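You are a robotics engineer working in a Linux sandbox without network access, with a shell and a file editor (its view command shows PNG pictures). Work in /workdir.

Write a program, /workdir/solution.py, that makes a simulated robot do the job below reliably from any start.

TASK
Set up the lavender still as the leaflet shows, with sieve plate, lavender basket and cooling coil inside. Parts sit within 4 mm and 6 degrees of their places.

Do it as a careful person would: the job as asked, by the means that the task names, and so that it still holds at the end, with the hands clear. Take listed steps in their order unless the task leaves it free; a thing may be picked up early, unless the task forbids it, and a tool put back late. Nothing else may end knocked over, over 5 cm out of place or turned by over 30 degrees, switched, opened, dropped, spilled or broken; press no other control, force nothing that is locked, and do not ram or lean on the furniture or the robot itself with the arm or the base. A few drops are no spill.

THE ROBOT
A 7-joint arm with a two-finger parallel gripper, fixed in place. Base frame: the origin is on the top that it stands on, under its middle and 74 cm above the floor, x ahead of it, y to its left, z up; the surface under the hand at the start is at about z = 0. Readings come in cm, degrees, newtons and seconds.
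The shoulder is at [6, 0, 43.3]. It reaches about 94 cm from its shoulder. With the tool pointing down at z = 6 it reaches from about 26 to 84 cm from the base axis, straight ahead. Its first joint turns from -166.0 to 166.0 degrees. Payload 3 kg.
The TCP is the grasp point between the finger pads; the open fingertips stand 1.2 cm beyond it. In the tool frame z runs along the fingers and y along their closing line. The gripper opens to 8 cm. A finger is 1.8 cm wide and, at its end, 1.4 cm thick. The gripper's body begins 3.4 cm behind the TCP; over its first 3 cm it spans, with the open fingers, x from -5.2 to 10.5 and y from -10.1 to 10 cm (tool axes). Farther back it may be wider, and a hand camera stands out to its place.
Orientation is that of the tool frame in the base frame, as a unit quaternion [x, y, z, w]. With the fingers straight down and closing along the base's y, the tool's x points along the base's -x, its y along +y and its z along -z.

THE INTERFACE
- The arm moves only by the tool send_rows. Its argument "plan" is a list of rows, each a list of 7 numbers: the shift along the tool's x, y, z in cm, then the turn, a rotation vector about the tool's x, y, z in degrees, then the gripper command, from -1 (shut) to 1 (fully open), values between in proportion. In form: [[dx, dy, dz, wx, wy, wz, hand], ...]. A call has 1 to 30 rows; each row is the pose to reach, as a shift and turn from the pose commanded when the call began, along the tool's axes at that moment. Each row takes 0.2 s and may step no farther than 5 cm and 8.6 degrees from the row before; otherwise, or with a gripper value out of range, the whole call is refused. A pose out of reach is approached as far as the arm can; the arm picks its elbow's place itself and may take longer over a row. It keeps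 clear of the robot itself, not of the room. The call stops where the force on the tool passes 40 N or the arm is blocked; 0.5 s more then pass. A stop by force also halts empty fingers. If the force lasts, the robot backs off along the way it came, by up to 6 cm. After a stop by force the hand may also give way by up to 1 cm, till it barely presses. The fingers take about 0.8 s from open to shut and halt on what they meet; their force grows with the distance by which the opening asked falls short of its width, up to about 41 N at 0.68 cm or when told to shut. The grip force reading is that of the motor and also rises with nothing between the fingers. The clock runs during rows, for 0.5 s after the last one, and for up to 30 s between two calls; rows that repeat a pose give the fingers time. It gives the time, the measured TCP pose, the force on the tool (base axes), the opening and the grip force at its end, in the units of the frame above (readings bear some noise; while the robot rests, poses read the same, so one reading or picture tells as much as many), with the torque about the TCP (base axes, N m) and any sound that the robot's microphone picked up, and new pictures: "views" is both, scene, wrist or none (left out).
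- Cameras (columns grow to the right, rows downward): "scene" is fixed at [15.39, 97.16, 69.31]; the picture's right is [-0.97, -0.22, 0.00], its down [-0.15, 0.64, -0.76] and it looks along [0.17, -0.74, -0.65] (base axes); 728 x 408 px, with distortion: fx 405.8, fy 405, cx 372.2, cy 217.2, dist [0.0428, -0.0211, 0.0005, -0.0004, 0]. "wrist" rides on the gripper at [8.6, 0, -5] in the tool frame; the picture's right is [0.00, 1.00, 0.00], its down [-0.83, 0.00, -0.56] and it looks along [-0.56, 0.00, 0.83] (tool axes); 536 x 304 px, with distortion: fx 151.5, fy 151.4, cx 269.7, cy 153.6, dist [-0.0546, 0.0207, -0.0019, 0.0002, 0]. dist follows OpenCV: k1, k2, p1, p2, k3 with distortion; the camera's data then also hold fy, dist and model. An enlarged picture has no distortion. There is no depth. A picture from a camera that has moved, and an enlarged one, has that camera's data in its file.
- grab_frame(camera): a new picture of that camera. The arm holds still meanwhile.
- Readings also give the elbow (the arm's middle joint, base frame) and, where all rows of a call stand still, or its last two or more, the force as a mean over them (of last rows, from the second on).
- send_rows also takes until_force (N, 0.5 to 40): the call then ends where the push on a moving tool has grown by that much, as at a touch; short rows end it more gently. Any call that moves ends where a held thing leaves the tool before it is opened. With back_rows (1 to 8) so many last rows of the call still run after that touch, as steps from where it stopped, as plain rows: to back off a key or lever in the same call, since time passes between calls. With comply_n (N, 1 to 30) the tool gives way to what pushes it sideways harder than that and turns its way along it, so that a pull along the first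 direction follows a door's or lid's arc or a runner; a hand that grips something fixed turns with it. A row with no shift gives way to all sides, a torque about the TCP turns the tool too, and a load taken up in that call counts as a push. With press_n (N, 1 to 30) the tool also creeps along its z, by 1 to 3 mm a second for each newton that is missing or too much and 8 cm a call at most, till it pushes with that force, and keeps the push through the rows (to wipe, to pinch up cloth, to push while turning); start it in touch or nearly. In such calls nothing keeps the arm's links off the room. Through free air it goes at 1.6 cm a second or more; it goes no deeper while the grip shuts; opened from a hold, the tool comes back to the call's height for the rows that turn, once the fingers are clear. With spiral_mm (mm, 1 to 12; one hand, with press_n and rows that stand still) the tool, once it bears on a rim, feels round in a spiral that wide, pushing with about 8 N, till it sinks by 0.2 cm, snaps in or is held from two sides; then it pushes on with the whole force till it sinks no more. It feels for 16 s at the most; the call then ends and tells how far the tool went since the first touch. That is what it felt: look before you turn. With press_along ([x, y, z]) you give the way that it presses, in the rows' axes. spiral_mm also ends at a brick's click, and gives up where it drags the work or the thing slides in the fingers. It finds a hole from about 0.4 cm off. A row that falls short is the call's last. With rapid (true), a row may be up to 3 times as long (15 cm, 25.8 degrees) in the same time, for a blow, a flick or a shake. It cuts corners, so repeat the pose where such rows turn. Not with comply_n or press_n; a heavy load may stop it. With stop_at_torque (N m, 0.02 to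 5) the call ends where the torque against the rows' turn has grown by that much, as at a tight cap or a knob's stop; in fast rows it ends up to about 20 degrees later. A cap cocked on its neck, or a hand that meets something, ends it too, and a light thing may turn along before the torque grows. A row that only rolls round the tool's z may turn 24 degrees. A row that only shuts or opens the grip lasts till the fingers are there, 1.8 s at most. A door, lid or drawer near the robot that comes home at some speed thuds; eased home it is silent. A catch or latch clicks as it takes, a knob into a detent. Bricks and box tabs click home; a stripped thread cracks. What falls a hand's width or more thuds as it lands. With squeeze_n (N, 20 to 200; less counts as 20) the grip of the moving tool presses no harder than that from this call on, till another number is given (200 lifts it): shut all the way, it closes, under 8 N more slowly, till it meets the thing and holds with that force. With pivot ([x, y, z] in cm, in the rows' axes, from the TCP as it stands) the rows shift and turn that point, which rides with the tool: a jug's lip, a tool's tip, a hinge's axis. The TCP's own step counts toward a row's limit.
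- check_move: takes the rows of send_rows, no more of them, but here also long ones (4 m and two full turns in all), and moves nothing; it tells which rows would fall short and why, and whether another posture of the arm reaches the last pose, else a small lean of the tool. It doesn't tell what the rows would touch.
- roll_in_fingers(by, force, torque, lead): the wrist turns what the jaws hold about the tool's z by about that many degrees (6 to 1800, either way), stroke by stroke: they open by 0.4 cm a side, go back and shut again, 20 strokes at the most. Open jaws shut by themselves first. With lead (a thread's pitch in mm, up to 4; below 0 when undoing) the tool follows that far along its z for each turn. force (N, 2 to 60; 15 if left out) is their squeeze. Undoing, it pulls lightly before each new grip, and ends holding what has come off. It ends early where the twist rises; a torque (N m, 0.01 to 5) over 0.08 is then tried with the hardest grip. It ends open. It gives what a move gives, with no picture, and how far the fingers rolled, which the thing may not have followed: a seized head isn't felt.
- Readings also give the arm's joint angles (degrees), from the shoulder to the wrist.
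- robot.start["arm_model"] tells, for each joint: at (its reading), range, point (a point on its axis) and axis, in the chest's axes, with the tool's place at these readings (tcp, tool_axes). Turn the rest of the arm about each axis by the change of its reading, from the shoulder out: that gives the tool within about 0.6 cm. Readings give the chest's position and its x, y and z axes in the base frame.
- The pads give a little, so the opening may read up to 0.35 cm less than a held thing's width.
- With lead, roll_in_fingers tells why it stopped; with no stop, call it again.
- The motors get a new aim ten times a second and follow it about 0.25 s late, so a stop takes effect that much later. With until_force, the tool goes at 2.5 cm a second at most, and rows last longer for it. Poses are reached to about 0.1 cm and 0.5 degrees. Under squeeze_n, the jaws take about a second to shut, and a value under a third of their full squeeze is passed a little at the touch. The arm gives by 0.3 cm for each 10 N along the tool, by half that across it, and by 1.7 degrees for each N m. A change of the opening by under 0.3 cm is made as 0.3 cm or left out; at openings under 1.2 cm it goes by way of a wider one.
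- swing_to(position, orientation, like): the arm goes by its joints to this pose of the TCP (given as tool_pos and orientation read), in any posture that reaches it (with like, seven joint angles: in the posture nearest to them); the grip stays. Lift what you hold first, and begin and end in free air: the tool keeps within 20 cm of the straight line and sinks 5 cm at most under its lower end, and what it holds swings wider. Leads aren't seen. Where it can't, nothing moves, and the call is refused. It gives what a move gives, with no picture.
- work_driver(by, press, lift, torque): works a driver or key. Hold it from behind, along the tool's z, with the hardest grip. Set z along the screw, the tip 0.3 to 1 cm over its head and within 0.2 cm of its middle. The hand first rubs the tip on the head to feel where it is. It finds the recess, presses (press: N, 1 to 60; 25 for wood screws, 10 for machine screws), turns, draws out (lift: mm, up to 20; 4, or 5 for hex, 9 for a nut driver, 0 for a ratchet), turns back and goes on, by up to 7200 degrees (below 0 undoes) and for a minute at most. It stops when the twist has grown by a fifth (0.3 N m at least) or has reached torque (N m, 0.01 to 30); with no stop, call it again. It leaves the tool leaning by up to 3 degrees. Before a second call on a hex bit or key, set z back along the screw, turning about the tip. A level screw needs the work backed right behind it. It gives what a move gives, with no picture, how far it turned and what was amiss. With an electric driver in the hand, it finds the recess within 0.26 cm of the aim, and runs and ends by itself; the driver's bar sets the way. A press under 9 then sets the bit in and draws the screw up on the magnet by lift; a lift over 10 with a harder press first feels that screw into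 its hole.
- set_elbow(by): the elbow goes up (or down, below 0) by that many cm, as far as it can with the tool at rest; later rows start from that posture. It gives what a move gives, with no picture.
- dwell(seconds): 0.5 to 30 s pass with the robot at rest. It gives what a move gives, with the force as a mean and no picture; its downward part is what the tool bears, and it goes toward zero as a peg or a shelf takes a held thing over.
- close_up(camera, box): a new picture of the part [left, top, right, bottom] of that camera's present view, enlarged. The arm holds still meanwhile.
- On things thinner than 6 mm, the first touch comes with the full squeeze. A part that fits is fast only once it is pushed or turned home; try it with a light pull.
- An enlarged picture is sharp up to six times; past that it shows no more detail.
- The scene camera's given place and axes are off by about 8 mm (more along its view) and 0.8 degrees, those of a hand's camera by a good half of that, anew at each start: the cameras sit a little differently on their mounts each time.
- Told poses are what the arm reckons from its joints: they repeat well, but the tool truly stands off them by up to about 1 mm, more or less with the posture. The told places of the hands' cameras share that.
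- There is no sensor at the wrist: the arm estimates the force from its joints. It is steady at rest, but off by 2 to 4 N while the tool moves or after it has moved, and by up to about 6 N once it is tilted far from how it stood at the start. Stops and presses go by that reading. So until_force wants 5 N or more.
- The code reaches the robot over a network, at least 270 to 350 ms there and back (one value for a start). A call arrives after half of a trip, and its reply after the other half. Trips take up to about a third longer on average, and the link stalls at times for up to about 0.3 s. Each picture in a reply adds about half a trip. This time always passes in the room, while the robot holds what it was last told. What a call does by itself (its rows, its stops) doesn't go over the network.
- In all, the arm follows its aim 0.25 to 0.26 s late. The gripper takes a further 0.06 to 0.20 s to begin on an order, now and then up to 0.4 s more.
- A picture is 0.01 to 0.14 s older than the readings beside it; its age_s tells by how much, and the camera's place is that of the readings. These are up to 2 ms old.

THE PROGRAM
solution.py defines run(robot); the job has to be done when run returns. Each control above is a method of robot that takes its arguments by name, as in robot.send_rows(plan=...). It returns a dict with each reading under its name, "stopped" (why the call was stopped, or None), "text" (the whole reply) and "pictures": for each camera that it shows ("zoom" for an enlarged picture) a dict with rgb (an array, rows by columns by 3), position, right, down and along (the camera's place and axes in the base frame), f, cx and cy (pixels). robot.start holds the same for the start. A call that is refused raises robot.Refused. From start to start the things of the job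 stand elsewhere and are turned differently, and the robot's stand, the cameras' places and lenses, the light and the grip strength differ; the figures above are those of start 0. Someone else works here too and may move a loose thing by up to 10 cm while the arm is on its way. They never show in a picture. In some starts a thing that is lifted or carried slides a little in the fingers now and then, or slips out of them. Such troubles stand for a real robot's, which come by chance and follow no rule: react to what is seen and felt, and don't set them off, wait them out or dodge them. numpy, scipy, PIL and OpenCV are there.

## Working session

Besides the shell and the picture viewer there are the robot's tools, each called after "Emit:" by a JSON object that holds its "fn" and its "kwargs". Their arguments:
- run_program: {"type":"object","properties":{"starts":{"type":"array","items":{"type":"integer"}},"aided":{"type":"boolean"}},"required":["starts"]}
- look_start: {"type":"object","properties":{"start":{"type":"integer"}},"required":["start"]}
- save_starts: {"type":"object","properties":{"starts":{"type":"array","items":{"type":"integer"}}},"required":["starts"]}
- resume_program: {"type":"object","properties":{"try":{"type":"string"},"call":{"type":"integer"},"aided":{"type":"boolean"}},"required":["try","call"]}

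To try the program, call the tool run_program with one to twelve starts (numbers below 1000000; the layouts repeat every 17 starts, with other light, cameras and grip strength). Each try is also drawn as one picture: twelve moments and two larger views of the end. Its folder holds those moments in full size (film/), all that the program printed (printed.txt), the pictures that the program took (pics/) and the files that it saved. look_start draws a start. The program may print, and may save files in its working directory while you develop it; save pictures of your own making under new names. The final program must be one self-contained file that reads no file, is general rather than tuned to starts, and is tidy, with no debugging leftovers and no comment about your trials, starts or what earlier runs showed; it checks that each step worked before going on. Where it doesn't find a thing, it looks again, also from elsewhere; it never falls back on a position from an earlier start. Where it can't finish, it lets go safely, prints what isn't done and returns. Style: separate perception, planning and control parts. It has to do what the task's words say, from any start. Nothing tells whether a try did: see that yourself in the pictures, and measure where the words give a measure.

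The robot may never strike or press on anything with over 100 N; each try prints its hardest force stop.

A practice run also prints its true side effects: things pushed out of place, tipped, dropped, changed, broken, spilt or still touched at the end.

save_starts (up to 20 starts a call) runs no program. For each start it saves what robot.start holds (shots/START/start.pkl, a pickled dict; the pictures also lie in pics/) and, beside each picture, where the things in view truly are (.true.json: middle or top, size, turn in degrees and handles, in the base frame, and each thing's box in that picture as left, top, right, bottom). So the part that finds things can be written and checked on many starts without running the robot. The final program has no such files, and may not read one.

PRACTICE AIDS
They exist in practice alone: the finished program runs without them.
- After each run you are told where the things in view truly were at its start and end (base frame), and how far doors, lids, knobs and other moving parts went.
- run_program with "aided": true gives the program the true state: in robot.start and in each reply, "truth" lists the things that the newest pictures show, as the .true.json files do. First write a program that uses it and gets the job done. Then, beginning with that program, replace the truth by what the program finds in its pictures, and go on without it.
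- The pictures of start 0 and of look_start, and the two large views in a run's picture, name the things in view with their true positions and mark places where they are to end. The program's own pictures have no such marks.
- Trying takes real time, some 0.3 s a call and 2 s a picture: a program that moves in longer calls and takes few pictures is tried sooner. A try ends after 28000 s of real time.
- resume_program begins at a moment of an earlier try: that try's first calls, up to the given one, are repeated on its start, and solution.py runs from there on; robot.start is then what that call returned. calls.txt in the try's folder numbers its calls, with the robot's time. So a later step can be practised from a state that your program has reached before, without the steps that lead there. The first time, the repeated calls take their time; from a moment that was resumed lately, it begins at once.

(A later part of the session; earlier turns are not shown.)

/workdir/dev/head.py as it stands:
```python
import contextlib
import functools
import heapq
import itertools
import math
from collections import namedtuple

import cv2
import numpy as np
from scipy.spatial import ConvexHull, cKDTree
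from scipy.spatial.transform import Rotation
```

View /workdir/v/a.png

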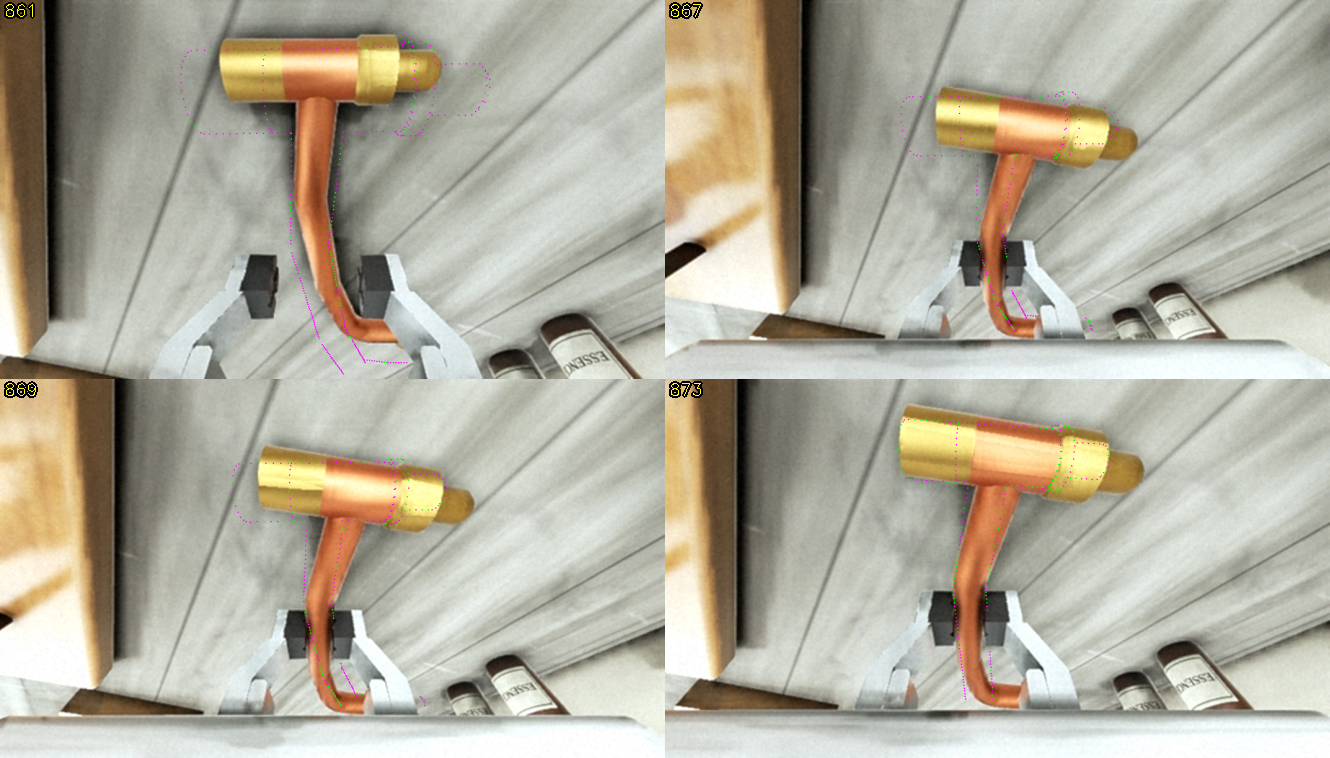

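```bash
cd /workdir && wc -l src/*.py dev/head.py dev/w.py && cat dev/cfg.py && cat build.sh
```

```text
   101 src/a_math.py
   108 src/b_kin.py
   207 src/c_shapes.py
   228 src/d_things.py
   215 src/e_fit.py
   340 src/f_find.py
   224 src/g_scene.py
   434 src/h_plan.py
   152 src/i_arm.py
   105 src/j_scout.py
   316 src/k_job.py
    12 dev/head.py
   131 dev/w.py
  2573 total
TOPPLE={'burner':.25,'boiler':.2,'sieve':.4,'column':.1,'basket':.25,'dome':.15,'flask':.4,'funnel':.5,'cooler':.15,'coil':.5,'swan':.9,'thermo':.9}
#!/bin/bash
# build.sh [extra dev file]  -> solution.py
cd /workdir; { cat dev/head.py; for f in src/*.py $1; do cat $f; echo; echo; done; } | python3 -c "
import sys,re; s=sys.stdin.read(); s=re.sub(r'\n{4,}','\n\n\n',s).rstrip('\n')+'\n'; open('solution.py','w').write(s)"
python3 -m py_compile solution.py && wc -l solution.py
```

```bash
cd /workdir && cat src/k_job.py
```

```text
# ======================================================================
# Control: the job
# ======================================================================

class Assembler:
    """Takes the parts one by one to their seats."""

    SQUEEZE = 45.0
    MOST_STEPS = 20

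    def __init__(self, robot):
        self.scout = Scout(robot)
        self.arm, self.eyes, self.scene = self.scout.arm, self.scout.eyes, self.scout.scene
        self.grasp = self.intended = None  # how the part sits in the fingers, and how it was meant to
        self.aim = None  # the tool pose that the hand is making for
        self.parked = []
        self.way_out = []  # tool poses that lead back to free air

    def assemble(self):
        self.scout.survey()
        for part in self.scene.parts:
            try:
                self.install(part)
            except Trouble:
                self.let_go(part)
                raise
        self.inspect()

    def install(self, part):
        """Seat a part; after a mishap, look what has become of it and try anew."""
        lost, missed = part.pose is None, []
        self.scout.failed.clear()
        for _ in range(self.MOST_STEPS):
            try:
                self.back_out()
                if lost and not self.scout.find(part):
                    break
                lost = False
                if not part.seated:
                    self.step(part)
                if part.seated:
                    return
            except Trouble as trouble:
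                print(f"{part.name}: {trouble}")
                lost = lost or isinstance(trouble, Lost)
                if isinstance(trouble, Slipped):
                    self.note_fall(part)
                elif self.aim is not None:
                    if isinstance(trouble, Blocked) or any(close(self.aim, aim, 1, 12) for aim in missed):
                        self.scout.failed.append(self.aim)
                    missed.append(self.aim)
                self.aim = None
        raise Trouble(f"the {part.name} " + ("is not to be seen" if part.pose is None else "could not be seated"))

    def step(self, part):
        """Do what comes next for a part: set it down, take it, or make room for the hand."""
        if self.grasp is not None:
            self.place(part)
        elif plan := self.approach(part):
            self.pick(part, plan)
        else:
            self.nudge(part)

    def note_fall(self, part):
        """Expect a part that has left the fingers right below them."""
        part.pose, self.grasp = self.arm.tool @ inverse(self.grasp.tool), None
        seat = part.kind.spun(self.scene.seat_of(part), part.pose)
        drop = corners_of(part)[:, 2].min() - ground_under(part.middle, self.scene.things())
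        part.pose = seat if math.dist(part.pose[:2, 3], seat[:2, 3]) < 2.5 else moved(part.pose, -UP * drop)

    def back_out(self):
        while self.way_out:
            if not close(self.arm.tool, self.way_out[0], 0.15, 1.0):
                self.arm.slide(self.way_out[0], touch=20.0)
            self.way_out.pop(0)

    def creep(self, target):
        """Slide to a tool pose, and stop at a touch."""
        if not close(self.arm.tool, target, 0.06, 0.5):
            reachable = close(self.arm.tool, target, 1.0, 3.0) or self.arm.can_slide(target)
            if not (reachable and self.arm.slide(target, touch=9.0)):
                raise Blocked("the hand's way is blocked")

    # ---- picking ----

    def plan(self, part):
        """A plan that takes the part to its seat, or else to a place where it can be gripped better; or None."""
        planner, kind, depth = self.scout.planner(part), part.kind, self.scene.depth_of(part)
        goals = [Goal(self.scene.seat_of(part), kind.depth)]
        direct = planner.transfer(kind, part.pose, depth, goals)
        if direct is None and self.parked.count(part) > 1 and self.scout.failed:
            self.scout.failed.clear()
            return self.plan(part)
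        if direct and (part in self.parked or not planner.regrasp_pays(kind, direct, goals)):
            return direct
        return planner.transfer(kind, part.pose, depth, self.parking(planner, part)) or direct

    def parking(self, planner, part):
        holes = [hole for hole in self.scene.holes_for(part.kind) if gap(hole, part.pose)[0] > 2]
        return planner.parking(part.kind, holes, part.pose, self.parked.count(part))

    def approach(self, part):
        """Bring the hand over the part, planning anew as long as things there are found to have moved."""
        for _ in range(4):
            plan, near = self.plan(part), self.scene.loose_near(part, 25.0)
            if plan is None:
                return None
            before = {thing: thing.pose for thing in [part, *near]}
            self.aim = plan.pick.pose @ plan.grasp.tool
            self.arm.open(min(self.arm.asked, plan.pick.opening))
            self.scout.travel(plan.pick.joints)
            self.arm.open(plan.pick.opening)
            wide = self.eyes.tile()
            self.scene.refresh([wide], near)
            if self.scene.refit([self.eyes.on(corners_of(part), 2.0)], part) < PLAUSIBLE:
                if not self.scene.follow([wide], part):
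                    raise Lost("it is not where it was")
            elif all(thing.kind.alike(thing.pose, pose, 0.7, 6) for thing, pose in before.items()):
                return plan
        raise Trouble("things keep moving")

    def nudge(self, part):
        """Make sure that a part which cannot be taken lies as it seems to; if so, push it to a roomier place."""
        arm, seemed = self.arm, part.pose
        if not self.scout.verify(part, seemed):
            raise Lost("it is not where it was")
        if part.seated or not part.kind.alike(seemed, part.pose, 0.7, 6):
            return
        push = self.scout.planner(part).nudge(part.kind, part.pose)
        if push is None:
            self.scout.failed.clear()
            raise Trouble("there is no way to get at it")
        self.aim, seen = push.tool, part.pose
        self.scout.travel(push.joints)
        self.scene.refresh([self.eyes.tile()], [part, *self.scene.loose_near(part, 25.0)])
        if not part.kind.alike(seen, part.pose, 0.7, 6):
            raise Trouble("it has moved")
        arm.open(0.0)
        self.way_out = [moved(push.tool, push.above)]
        self.creep(push.tool)
        arm.slide(moved(push.tool, push.way), 2.0, 9.0)
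        part.pose = between(part.pose, push.outcome, gap(arm.tool, push.tool)[0] / np.linalg.norm(push.way))
        self.way_out = [moved(arm.tool, offset - unit(push.way)) for offset in (0, push.above)]
        raise Lost("it had to be pushed to where the hand has room")

    def pick(self, part, plan):
        grasp, visit, route = plan.grasp, plan.pick, plan.pick.route

        def spot(offset):
            return moved(part.kind.spun(part.pose, visit.pose) @ grasp.tool, offset)

        self.way_out = [spot(route.empty)]
        self.creep(spot(route.mouth))
        seen, views = part.pose, [self.eyes.on(corners_of(part))]
        if self.scene.search(views, part).share_in_view(part.kind, seen) > 0.5:
            if self.scene.refit(views, part) < FAINT or not part.kind.alike(seen, part.pose, 0.7, 6):
                raise Trouble("it is not under the hand")
        self.way_out = [spot(route.mouth), spot(route.empty)]
        self.creep(spot(route.mouth))
        self.creep(spot(0))
        self.intended = grasp
        self.draw_out(grasp, visit, spot(0))

    def draw_out(self, grasp, visit, tool):
        """Grip the part between the fingers, and take it from this tool pose to free air."""
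        if not self.arm.grip(grasp.width, self.SQUEEZE):
            self.arm.open(visit.opening)
            raise Lost("the fingers did not get hold of it")
        self.grasp, self.way_out = grasp, [moved(tool, visit.route.mouth), moved(tool, visit.route.loaded)]
        self.back_out()

    # ---- placing ----

    def observe(self, part, supports=(), expected=0.4):
        """Measure how the part sits in the fingers, and where the things are that it is to stand on.

        Tells whether the first of those things is seen."""
        scene, tool = self.scene, self.arm.tool
        part.pose = tool @ inverse(self.grasp.tool)
        mouths = [corners[corners[:, 2] > corners[:, 2].max() - 3] for corners in map(corners_of, supports)
                  if np.ptp(corners[:, :2], axis=0).max() < 20]
        if supports:
            mouths.append(apply(scene.seat_of(part), part.kind.body.corners))
        views = [self.eyes.on(np.concatenate([corners_of(part), *mouths]))]
        find = scene.search(views, part).in_hand(part.kind, part.pose, tool, expected)
        if find.score < min(expected, PLAUSIBLE):
            wide = scene.search([self.eyes.tile()], part).swung(part.kind, part.pose, tool)
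            find = simplest_of([find, wide], 0.7)
        part.pose = find.pose
        self.grasp = self.grasp._replace(tool=inverse(part.pose) @ tool)
        return all([scene.touch_up(views, thing) for thing in supports][:1])

    def place(self, part):
        """Set the held part in its seat; where the grasp is not fit for that, put it down to take it anew."""
        regripped = abs(self.arm.opening - self.grasp.width) > 0.45
        if regripped:
            self.grasp = self.grasp._replace(width=self.arm.opening + 0.1)
        self.observe(part, expected=1.0 if regripped else 0.4)
        goals = [Goal(self.scene.seat_of(part), part.kind.depth)]
        visit = self.scout.planner(part).placing(part.kind, goals, self.grasp_for_planning())
        if visit is None:
            self.park(part)
            if lean_of(part.pose) > 8:
                raise Lost("it had to be put down tilted, and may have settled otherwise")
            return
        self.insert(part, visit, self.scene.supports(part))
        self.leave(part, visit)
        if not self.scene.sits([self.eyes.on(corners_of(part), 2.0)], part):
            raise Lost("it is not clearly seen in its seat")

    def park(self, part):
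        planner = self.scout.planner(part)
        visit = planner.placing(part.kind, self.parking(planner, part), self.grasp_for_planning())
        if visit is None:
            raise Trouble("there is no place to put it")
        self.insert(part, visit, [])
        self.leave(part, visit)
        self.parked.append(part)

    def grasp_for_planning(self):
        """The grasp as it was meant, unless it has come out otherwise by more than the plans allow for."""
        same = self.grasp.width == self.intended.width and close(self.grasp.tool, self.intended.tool, 0.35, 4)
        return self.intended if same else self.grasp

    def insert(self, part, visit, supports):
        """Carry the part to its goal, line it up at the mouth and lower it."""
        arm, scene, route = self.arm, self.scene, visit.route

        def spot(offset):
            goal = scene.seat_of(part) if supports else visit.pose
            return moved(part.kind.spun(goal, visit.pose) @ self.grasp.tool, offset)

        self.aim = visit.pose @ self.grasp_for_planning().tool
        self.scout.travel(visit.joints, part, load_of(part.kind, self.grasp))
        planned = spot(0)
        if not self.observe(part, supports):
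            scene.refresh([self.eyes.tile()], [scene.stand])
        if not close(planned, spot(0), 0.8, 6):
            raise Trouble("it has moved in the fingers, or its seat has")
        self.way_out = [spot(route.loaded)]
        self.creep(spot(route.loaded))
        self.creep(spot(route.mouth))
        self.way_out = [spot(route.mouth), spot(route.loaded)]
        for height in [visit.depth + 0.7] + [1.2] * (visit.depth > 3):
            for _ in range(3):
                self.creep(spot(UP * height))
                self.observe(part, supports, 0.0)
                if close(arm.tool, spot(UP * height), 0.12, 1.5):
                    break
        self.lower(part, spot, visit.depth)

    def lower(self, part, spot, depth):
        """Lower the part till it bears on something; if that is the rim of its seat, feel for the way in."""

        def shortfall():
            self.observe(part, expected=0.0)
            return self.arm.tool[2, 3] - spot(0)[2, 3]

        if self.arm.slide(spot(-UP * (1.2 if depth else 2.5)), 0.8, 8.0):
            raise Blocked("nothing is felt under it")
        short, leeway = shortfall(), min(depth / 2, 0.7) or 0.7
        if short > leeway and depth:
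            self.arm.feel_in(14.0)
            short = shortfall()
        if short > leeway:
            raise Trouble(f"it stopped {short:.1f} cm short of its place")

    def leave(self, part, visit):
        """Let go and draw back. A part that comes along with the fingers is taken down and gripped anew."""
        arm, route, grasp, down = self.arm, visit.route, self.grasp, self.arm.tool
        self.grasp, self.way_out = None, [moved(down, route.mouth), moved(down, route.empty)]
        arm.release(visit.opening, grasp.width)
        arm.slide(self.way_out[0], touch=20.0)
        along = arm.tool @ inverse(grasp.tool)
        search = self.scene.search([self.eyes.on(apply(along, part.kind.body.corners), 3.0)], part)
        stayed, came = (search.fitted(part.kind, pose, SLID, arm.tool).score for pose in (part.pose, along))
        if came > max(PLAUSIBLE, 2 * stayed):
            arm.slide(down, touch=8.0)
            self.draw_out(grasp, visit, down)
            raise Trouble("it came along with the fingers")
        self.back_out()

    # ---- ending ----

    def inspect(self):
        """Look the still over from all sides; a part that shows there but not in its seat no longer counts as seated."""
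        scene = self.scene
        views = self.scout.views_round(scene.named["short column"], (32, 32, 32), 14.0)
        for part in scene.parts:
            if scene.search(views, part).share_in_view(part.kind, part.pose) > 0.7:
                scene.sits(views, part)

    def let_go(self, part):
        """Put down what is held, and take the hand away."""
        with contextlib.suppress(Trouble):
            self.back_out()
            if self.grasp is not None:
                self.scout.failed.clear()
                self.park(part)
        with contextlib.suppress(Trouble):
            if self.arm.held_width is not None:
                self.way_out.insert(0, self.arm.tool)
                self.arm.slide(moved(self.arm.tool, -UP * self.arm.tool[2, 3]), touch=8.0)
                self.arm.open(min(self.arm.opening + 1.2, FULL_OPENING))
            self.back_out()
            self.arm.slide(moved(self.arm.tool, UP * 6.0))


def run(robot):
    assembler = Assembler(robot)
    try:
        assembler.assemble()
    except (Trouble, robot.Refused) as trouble:
        print(f"Stopped: {trouble}.")
    undone = [part.name for part in assembler.scene.parts if not part.seated]
    print(f"Not in place: {', '.join(undone)}." if undone else "The still is set up.")
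```

```bash
cd /workdir && cat src/j_scout.py
```

```text
# ======================================================================
# Control: getting about, and finding things
# ======================================================================

def corners_of(*things):
    return np.concatenate([apply(thing.pose, thing.kind.body.corners) for thing in things])


class Scout:
    """Takes the hand through free air, and keeps the scene up to date."""

    SURVEY_HEIGHT, SURVEY_RADIUS = 42.0, 45.0
    SWEEP = ((-18, (0.25, 0.55)), (18, (0.35,)))  # the hand's tilt and the tiles' heights, stop by stop

    def __init__(self, robot):
        self.arm, self.scene = Arm(robot), Scene(Optics())
        self.eyes = Eyes(robot, self.arm, self.scene.optics)
        self.failed = []  # tool poses that turned out to be blocked

    def planner(self, *without):
        return Planner(self.arm.kinematics, self.scene.things(*without), self.scene.table, self.arm.joints, self.failed)

    def travel(self, joints, part=None, load=None):
        """Swing to a posture, with the part that is held and its points."""
        space = Space(self.arm.kinematics, self.scene.things(part))
        path = Router(space, self.arm.joints, self.arm.opening, load).path(joints)
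        if path is None:
            raise Blocked("there is no free way for the arm")
        for posture in path:
            self.arm.swing(posture)

    def sweep(self, offset=0.0):
        """Views of the whole table from above."""
        arm, views = self.arm, []
        if arm.tool[2, 3] < self.SURVEY_HEIGHT and self.scene.stand.pose is None:
            arm.slide(moved(arm.tool, UP * (self.SURVEY_HEIGHT - arm.tool[2, 3])), 10, None)
        bearings = np.arange(-105, 96, 20)[::-1 if arm.tool[1, 3] > 0 else 1] + offset
        for bearing, (tilt, heights) in zip(bearings, itertools.cycle(self.SWEEP)):
            spot = arm.kinematics.shoulder * (1, 1, 0) + level(bearing) * self.SURVEY_RADIUS + UP * self.SURVEY_HEIGHT
            with contextlib.suppress(Blocked):
                self.travel(arm.kinematics.best(tool_down(spot, bearing, tilt), arm.kinematics.strain))
                arm.open(FULL_OPENING)
                views += [self.eyes.tile((0.5, height), 2) for height in heights]
        return views

    def survey(self):
        """Find everything, sweeping the table anew if need be; then learn how the camera sits."""
        views = []
        for offset in (0, 10, -10):
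            views += self.sweep(offset)
            self.scene.optics.balance(views)
            self.scene.survey(views)
            if not self.scene.missing() and self.scene.has(LEAFLET):
                break
        if self.scene.stand.pose is None:
            raise Trouble("the stand is not to be seen")
        stand, search = self.scene.stand, self.scene.search(views, self.scene.stand)
        self.scene.optics.calibrate(views + self.views_round(stand, (30, 20, 30, 20)), stand, search.screens)
        for thing in self.scene.things(stand):
            if thing.kind is not WALL:
                self.scene.refit(views, thing)

    def views_round(self, thing, distances, margin=1.0):
        """Views of a thing from as many sides as there are distances, as far as the hand can get there."""
        views = []
        for k, distance in enumerate(distances):
            yaw = heading(thing.middle) + (k + 0.5) * 360 / len(distances) - 180
            planner = self.planner()
            lookouts = (planner.lookout(thing.middle, distance + back, yaw + np.arange(-spread, spread + 1, 15))
                        for back, spread in ((0, 30), (0, 60), (8, 60), (18, 60)))
            joints = next((joints for joints in lookouts if joints is not None), None)
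            if joints is not None:
                with contextlib.suppress(Blocked):
                    self.travel(joints)
                    self.arm.open(FULL_OPENING)
                    views.append(self.eyes.on(corners_of(thing), margin))
        return views

    def find(self, part):
        """Look for a part where it should be, then round that place, then all over the table; tells if it is found."""
        scene = self.scene
        if part.pose is not None:
            if self.verify(part, part.pose):
                return True
            views = self.views_round(part, (38, 38, 38), 18.0)
            scene.refresh(views, scene.loose_near(part, 25.0))
            if self.confirm(part, scene.guesses(views, part, part.middle, 25.0)):
                return True
        for offset in (10, -10):
            part.pose = None
            if self.confirm(part, scene.guesses(self.sweep(offset), part, np.zeros(3), 88.0)):
                return True
        return False

    def confirm(self, part, guesses):
        """Look at the likeliest guesses in turn, till the part is clearly seen at one of them."""
        return any(self.verify(part, guess.pose, CONVINCING) for guess in guesses[:3] if guess.score > FAINT)

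    def verify(self, part, pose, least=PLAUSIBLE):
        """Look closely at a place; tells whether the part is seen there."""
        before, part.pose = part.pose, pose
        if self.scene.examine(self.views_round(part, (23, 23, 23), 5.0), part, least):
            return True
        part.pose = before
        return False
```

```bash
cd /workdir && cat src/g_scene.py
```

```text
# ======================================================================
# Perception: what stands where on the table
# ======================================================================

class Optics:
    """What is learnt about the hand camera: the colour balance, and how it truly sits on its mount."""

    def __init__(self):
        self.gain, self.mount = np.ones(3), np.eye(4)

    def balance(self, views):
        """Take the commonest colour near the robot, the table's, for a neutral grey."""
        ground = np.array([level(a) * r for a in range(-70, 71, 2) for r in range(22, 56, 2)])
        colours = []
        for view in views:
            pixels = view.pixels(ground)
            column, row = pixels[view.within(pixels)].astype(int).T
            colours.append(view.rgb[row, column].astype(float))
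        colours = np.concatenate(colours)
        self.gain = TABLE_GREY / np.median(colours[np.ptp(colours, axis=1) < 0.25 * colours.max(axis=1)], axis=0)

    def calibrate(self, views, stand, screens):
        """Fit the mount and the stand's pose together."""
        sights = [(view, screens_before(view, stand.middle, STAND.body.reach, screens))
                  for view in views if view.shows(stand.middle, 12)]

        def sightings(values):
            mount, pose = self.mount @ nudged(np.eye(4), values[6:]), nudged(stand.pose, values[:6])
            return [(view, view.told @ mount, STAND.body, pose, hiding) for view, hiding in sights]

        values, outlines = fit_edges(sightings, [*RESTING, *[0.5] * 3, *[0.4] * 3], (16, 10, 6, 4, 3, 2))
        self.mount, stand.pose = self.mount @ nudged(np.eye(4), values[6:]), nudged(stand.pose, values[:6])
        return support_of(outlines)


class Scene:
    """The stand, the parts and the other things, as last seen."""

    def __init__(self, optics):
        self.optics, self.stand, self.others = optics, Thing(STAND), []
        self.parts = [Thing(kind) for kind in PARTS]
        self.table = None  # the sides of a piece of the floor plan that is known to be table
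        self.named = {thing.name: thing for thing in [self.stand, *self.parts]}

    def things(self, *without):
        return [t for t in [self.stand, *self.parts, *self.others] if t.pose is not None and t not in without]

    def search(self, views, *without):
        return Search(views, self.things(*without))

    def missing(self):
        return [thing for thing in [self.stand, *self.parts] if thing.pose is None]

    def has(self, kind):
        return any(thing.kind is kind for thing in self.others)

    def loose_near(self, part, radius):
        """The other things round a part that somebody might have moved."""
        return [thing for thing in self.things(part) if not thing.seated and thing.kind not in (LEAFLET, WALL)
                and np.linalg.norm((thing.middle - part.middle)[:2]) < radius]

    def riders(self, thing):
        """The parts that stand on a board."""
        return [part for part in self.things(thing) if part.kind.on and ground_under(part.middle, [thing])]

    def move(self, thing, pose):
        for part in self.riders(thing):
            part.pose = pose @ inverse(thing.pose) @ part.pose
        thing.pose = pose

    def holes_for(self, kind):
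        return [t.pose @ kind.stowed for t in self.others if t.kind is PARTS_BOARD and kind.stowed is not None]

    def supports(self, part):
        """The things that a seated part stands on."""
        return [self.named[name] for name in (part.kind.on, *(["cooling coil"] if part.name == "swan neck" else []))]

    def seat_of(self, part):
        """Where the part belongs, going by the things that it stands on."""
        first, *second = self.supports(part)
        seat = first.pose @ part.kind.seat
        if second:
            high, low = apply(first.pose, SOCKETS[0]), apply(second[0].pose, SOCKETS[1])
            seat = frame([*(high + low)[:2] / 2, seat[2, 3]]) @ turn(z=heading(low - high)) @ shift(-NECK_SPAN / 2)
        return seat

    def depth_of(self, part):
        """How far the part has to rise to come out of the seat or the hole that it is in."""
        places = [(hole, HOLE_DEPTH) for hole in self.holes_for(part.kind)] + [(self.seat_of(part), part.kind.depth)]
        return max([depth for pose, depth in places if np.linalg.norm(part.middle - apply(pose, part.kind.body.middle))
                    < 1.5 + depth / 2] + [0.0])

    def refit(self, views, thing):
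        """Take the thing's pose from the views if they bear it out; gives their rating."""
        search = self.search(views, thing)
        find = search.either_end(search.again(thing.kind, thing.pose, slack_at_rest(thing.pose)))
        if find.score > PLAUSIBLE:
            thing.pose = find.pose
        return find.score

    def touch_up(self, views, thing):
        """Correct the pose of a thing that has not moved; tells whether the views show it."""
        find = self.search(views, thing).fitted(thing.kind, thing.pose, SEATED)
        if find.score > FAINT:
            thing.pose = find.pose
        return find.score > FAINT

    def refresh(self, views, things):
        """Check those of the things that are well in view, and follow any that has left its place."""
        for thing in things:
            search = self.search(views, thing)
            if search.share_in_view(thing.kind, thing.pose) > 0.6:
                find = search.again(thing.kind, thing.pose, slack_at_rest(thing.pose))
                if find.score < FAINT:
                    self.follow(views, thing)
                elif find.score > CONVINCING and not thing.kind.alike(thing.pose, find.pose, 0.3, 3):
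                    self.move(thing, find.pose)

    def follow(self, views, thing):
        """Look for a thing round the place where it was; tells whether it is found."""
        for guess in self.guesses(views, thing, thing.middle, 14.0)[:1]:
            if guess.score > PLAUSIBLE + 0.05:
                self.move(thing, guess.pose)
                return True
        return False

    def guesses(self, views, thing, centre, radius):
        """Where the thing may be at rest within `radius` of a point, the likeliest first."""
        kind = thing.kind
        search = self.search(views, thing, *self.riders(thing))
        finds = [find for height in ((0, BOARD_TOP) if kind.on else (0,))
                 for find in search.candidates(kind, (0, *kind.rests), (*centre[:2], height), radius)]
        return ranked(finds + [search.again(kind, hole, RESTING) for hole in self.holes_for(kind)])

    def sits(self, views, part):
        """Whether the views show the part in its seat; if so, it counts as seated."""
        search, kind = self.search(views, part), part.kind
        seat = kind.spun(self.seat_of(part), part.pose)
        find = simplest_of([search.fitted(kind, seat, RESTING), search.again(kind, seat, LOOSE)], 0.75)
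        off = apply(find.pose, kind.body.middle) - apply(seat, kind.body.middle)
        part.seated = find.score > PLAUSIBLE - 0.05 and abs(off[2]) < 0.3 and kind.alike(seat, find.pose, 0.5, 4)
        if part.seated:
            part.pose = frame([*find.pose[:2, 3], seat[2, 3]]) @ turn(z=heading(find.pose[:3, 0]))
        return part.seated

    def examine(self, views, part, least):
        """Find a part, however it lies, in close views of its place; tells whether it is there with the `least` rating."""
        search, kind = self.search(views, part), part.kind
        if self.depth_of(part) == kind.depth and self.sits(views, part):
            return True
        finds = [search.again(kind, part.pose, slack_at_rest(part.pose)), *self.guesses(views, part, part.middle, 5.0)]
        rest = best_of(finds)
        finds = [rest, search.again(kind, rest.pose, LOOSE), search.again(kind, part.pose, LOOSE)]
        if best_of(finds).score < CONVINCING:
            points = [part.middle, apply(rest.pose, kind.body.middle)][:2 if rest.score > FAINT else 1]
            finds += [search.tumbled(kind, point + UP) for point in points]
        find = search.either_end(simplest_of(finds, 0.8))
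        if find.score > least:
            part.pose = find.pose
        return find.score > least

    def survey(self, views):
        """Find whatever is still missing in views from above."""
        if self.stand.pose is None:
            self.stand.pose = next((f.pose for f in self.search(views).candidates(STAND, (0,), radius=70, count=2)
                                    if f.score > 0.2), None)
            if self.stand.pose is None:
                return
            self.optics.calibrate(views, self.stand, self.search(views, self.stand).screens)
        self.find_parts_board(views)
        self.find_leaflet(views)
        self.find_small_things(views)
        self.mark_table()

    def mark_table(self):
        """The table reaches at least from the robot's foot to every thing of the job."""
        spots = [thing.middle for thing in self.things() if thing.kind not in (WALL, PLANT, PHIAL)] + [np.zeros(3)]
        self.table = ConvexHull([(spot + 3 * level(a))[:2] for spot in spots for a in range(0, 360, 45)]).equations

    def find_parts_board(self, views):
        """The swan neck stands in this board, and tells it from other boards."""
        neck, search = self.named["swan neck"], self.search(views)
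        if neck.pose is None:
            pairs = [(board, search.fitted(neck.kind, board.pose @ neck.kind.stowed, RESTING / 2))
                     for find in search.candidates(PARTS_BOARD, (0,)) for half_turn in (0, 180)
                     for board in [search.fitted(PARTS_BOARD, nudged(find.pose, (0, 0, 0, 0, 0, half_turn),
                                                                     PARTS_BOARD.body.middle), RESTING)]]
            for board, found in sorted(pairs, key=lambda pair: -pair[0].score - pair[1].score)[:1]:
                if min(board.score, found.score) > PLAUSIBLE:
                    neck.pose = found.pose
                    self.others.append(Thing(PARTS_BOARD, board.pose))

    def find_leaflet(self, views):
        if not self.has(LEAFLET):
            for find in self.search(views).facing_robot(LEAFLET, 100)[:1]:
                if find.score > CONVINCING:
                    self.others += [Thing(LEAFLET, find.pose), Thing(WALL, find.pose)]

    def find_small_things(self, views):
        """Give each piece of the table to the kind that matches it best; parts may also lie on their sides."""
        kinds = [part.kind for part in self.missing() if part.name != "swan neck"]
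        search = self.search(views)
        finds = [find for kind in kinds for find in search.candidates(kind, (0,))]
        finds += [search.fitted(kind, pose, RESTING / 2) for kind in kinds for pose in self.holes_for(kind)]
        finds += [find for kind in (PLANT, PHIAL) for find in search.candidates(kind, (0,), radius=112, count=5)]
        sure = assigned(finds, CONVINCING)
        search = Search(views, self.things() + sure)
        for kind in kinds:
            if not any(find.kind is kind for find in sure):
                finds += search.candidates(kind, kind.rests)
        for find in assigned(finds, PLAUSIBLE):
            if find.kind.on:
                self.named[find.kind.name].pose = find.pose
            else:
                self.others.append(Thing(find.kind, find.pose))


def assigned(finds, least):
    """The best finds that leave each other room, one for each part."""
    taken = []
    for find in ranked(finds):
        if find.score > least and not any(find.kind.on and other.kind is find.kind or overlap(find, other) for other in taken):
            taken.append(find)
    return taken
```

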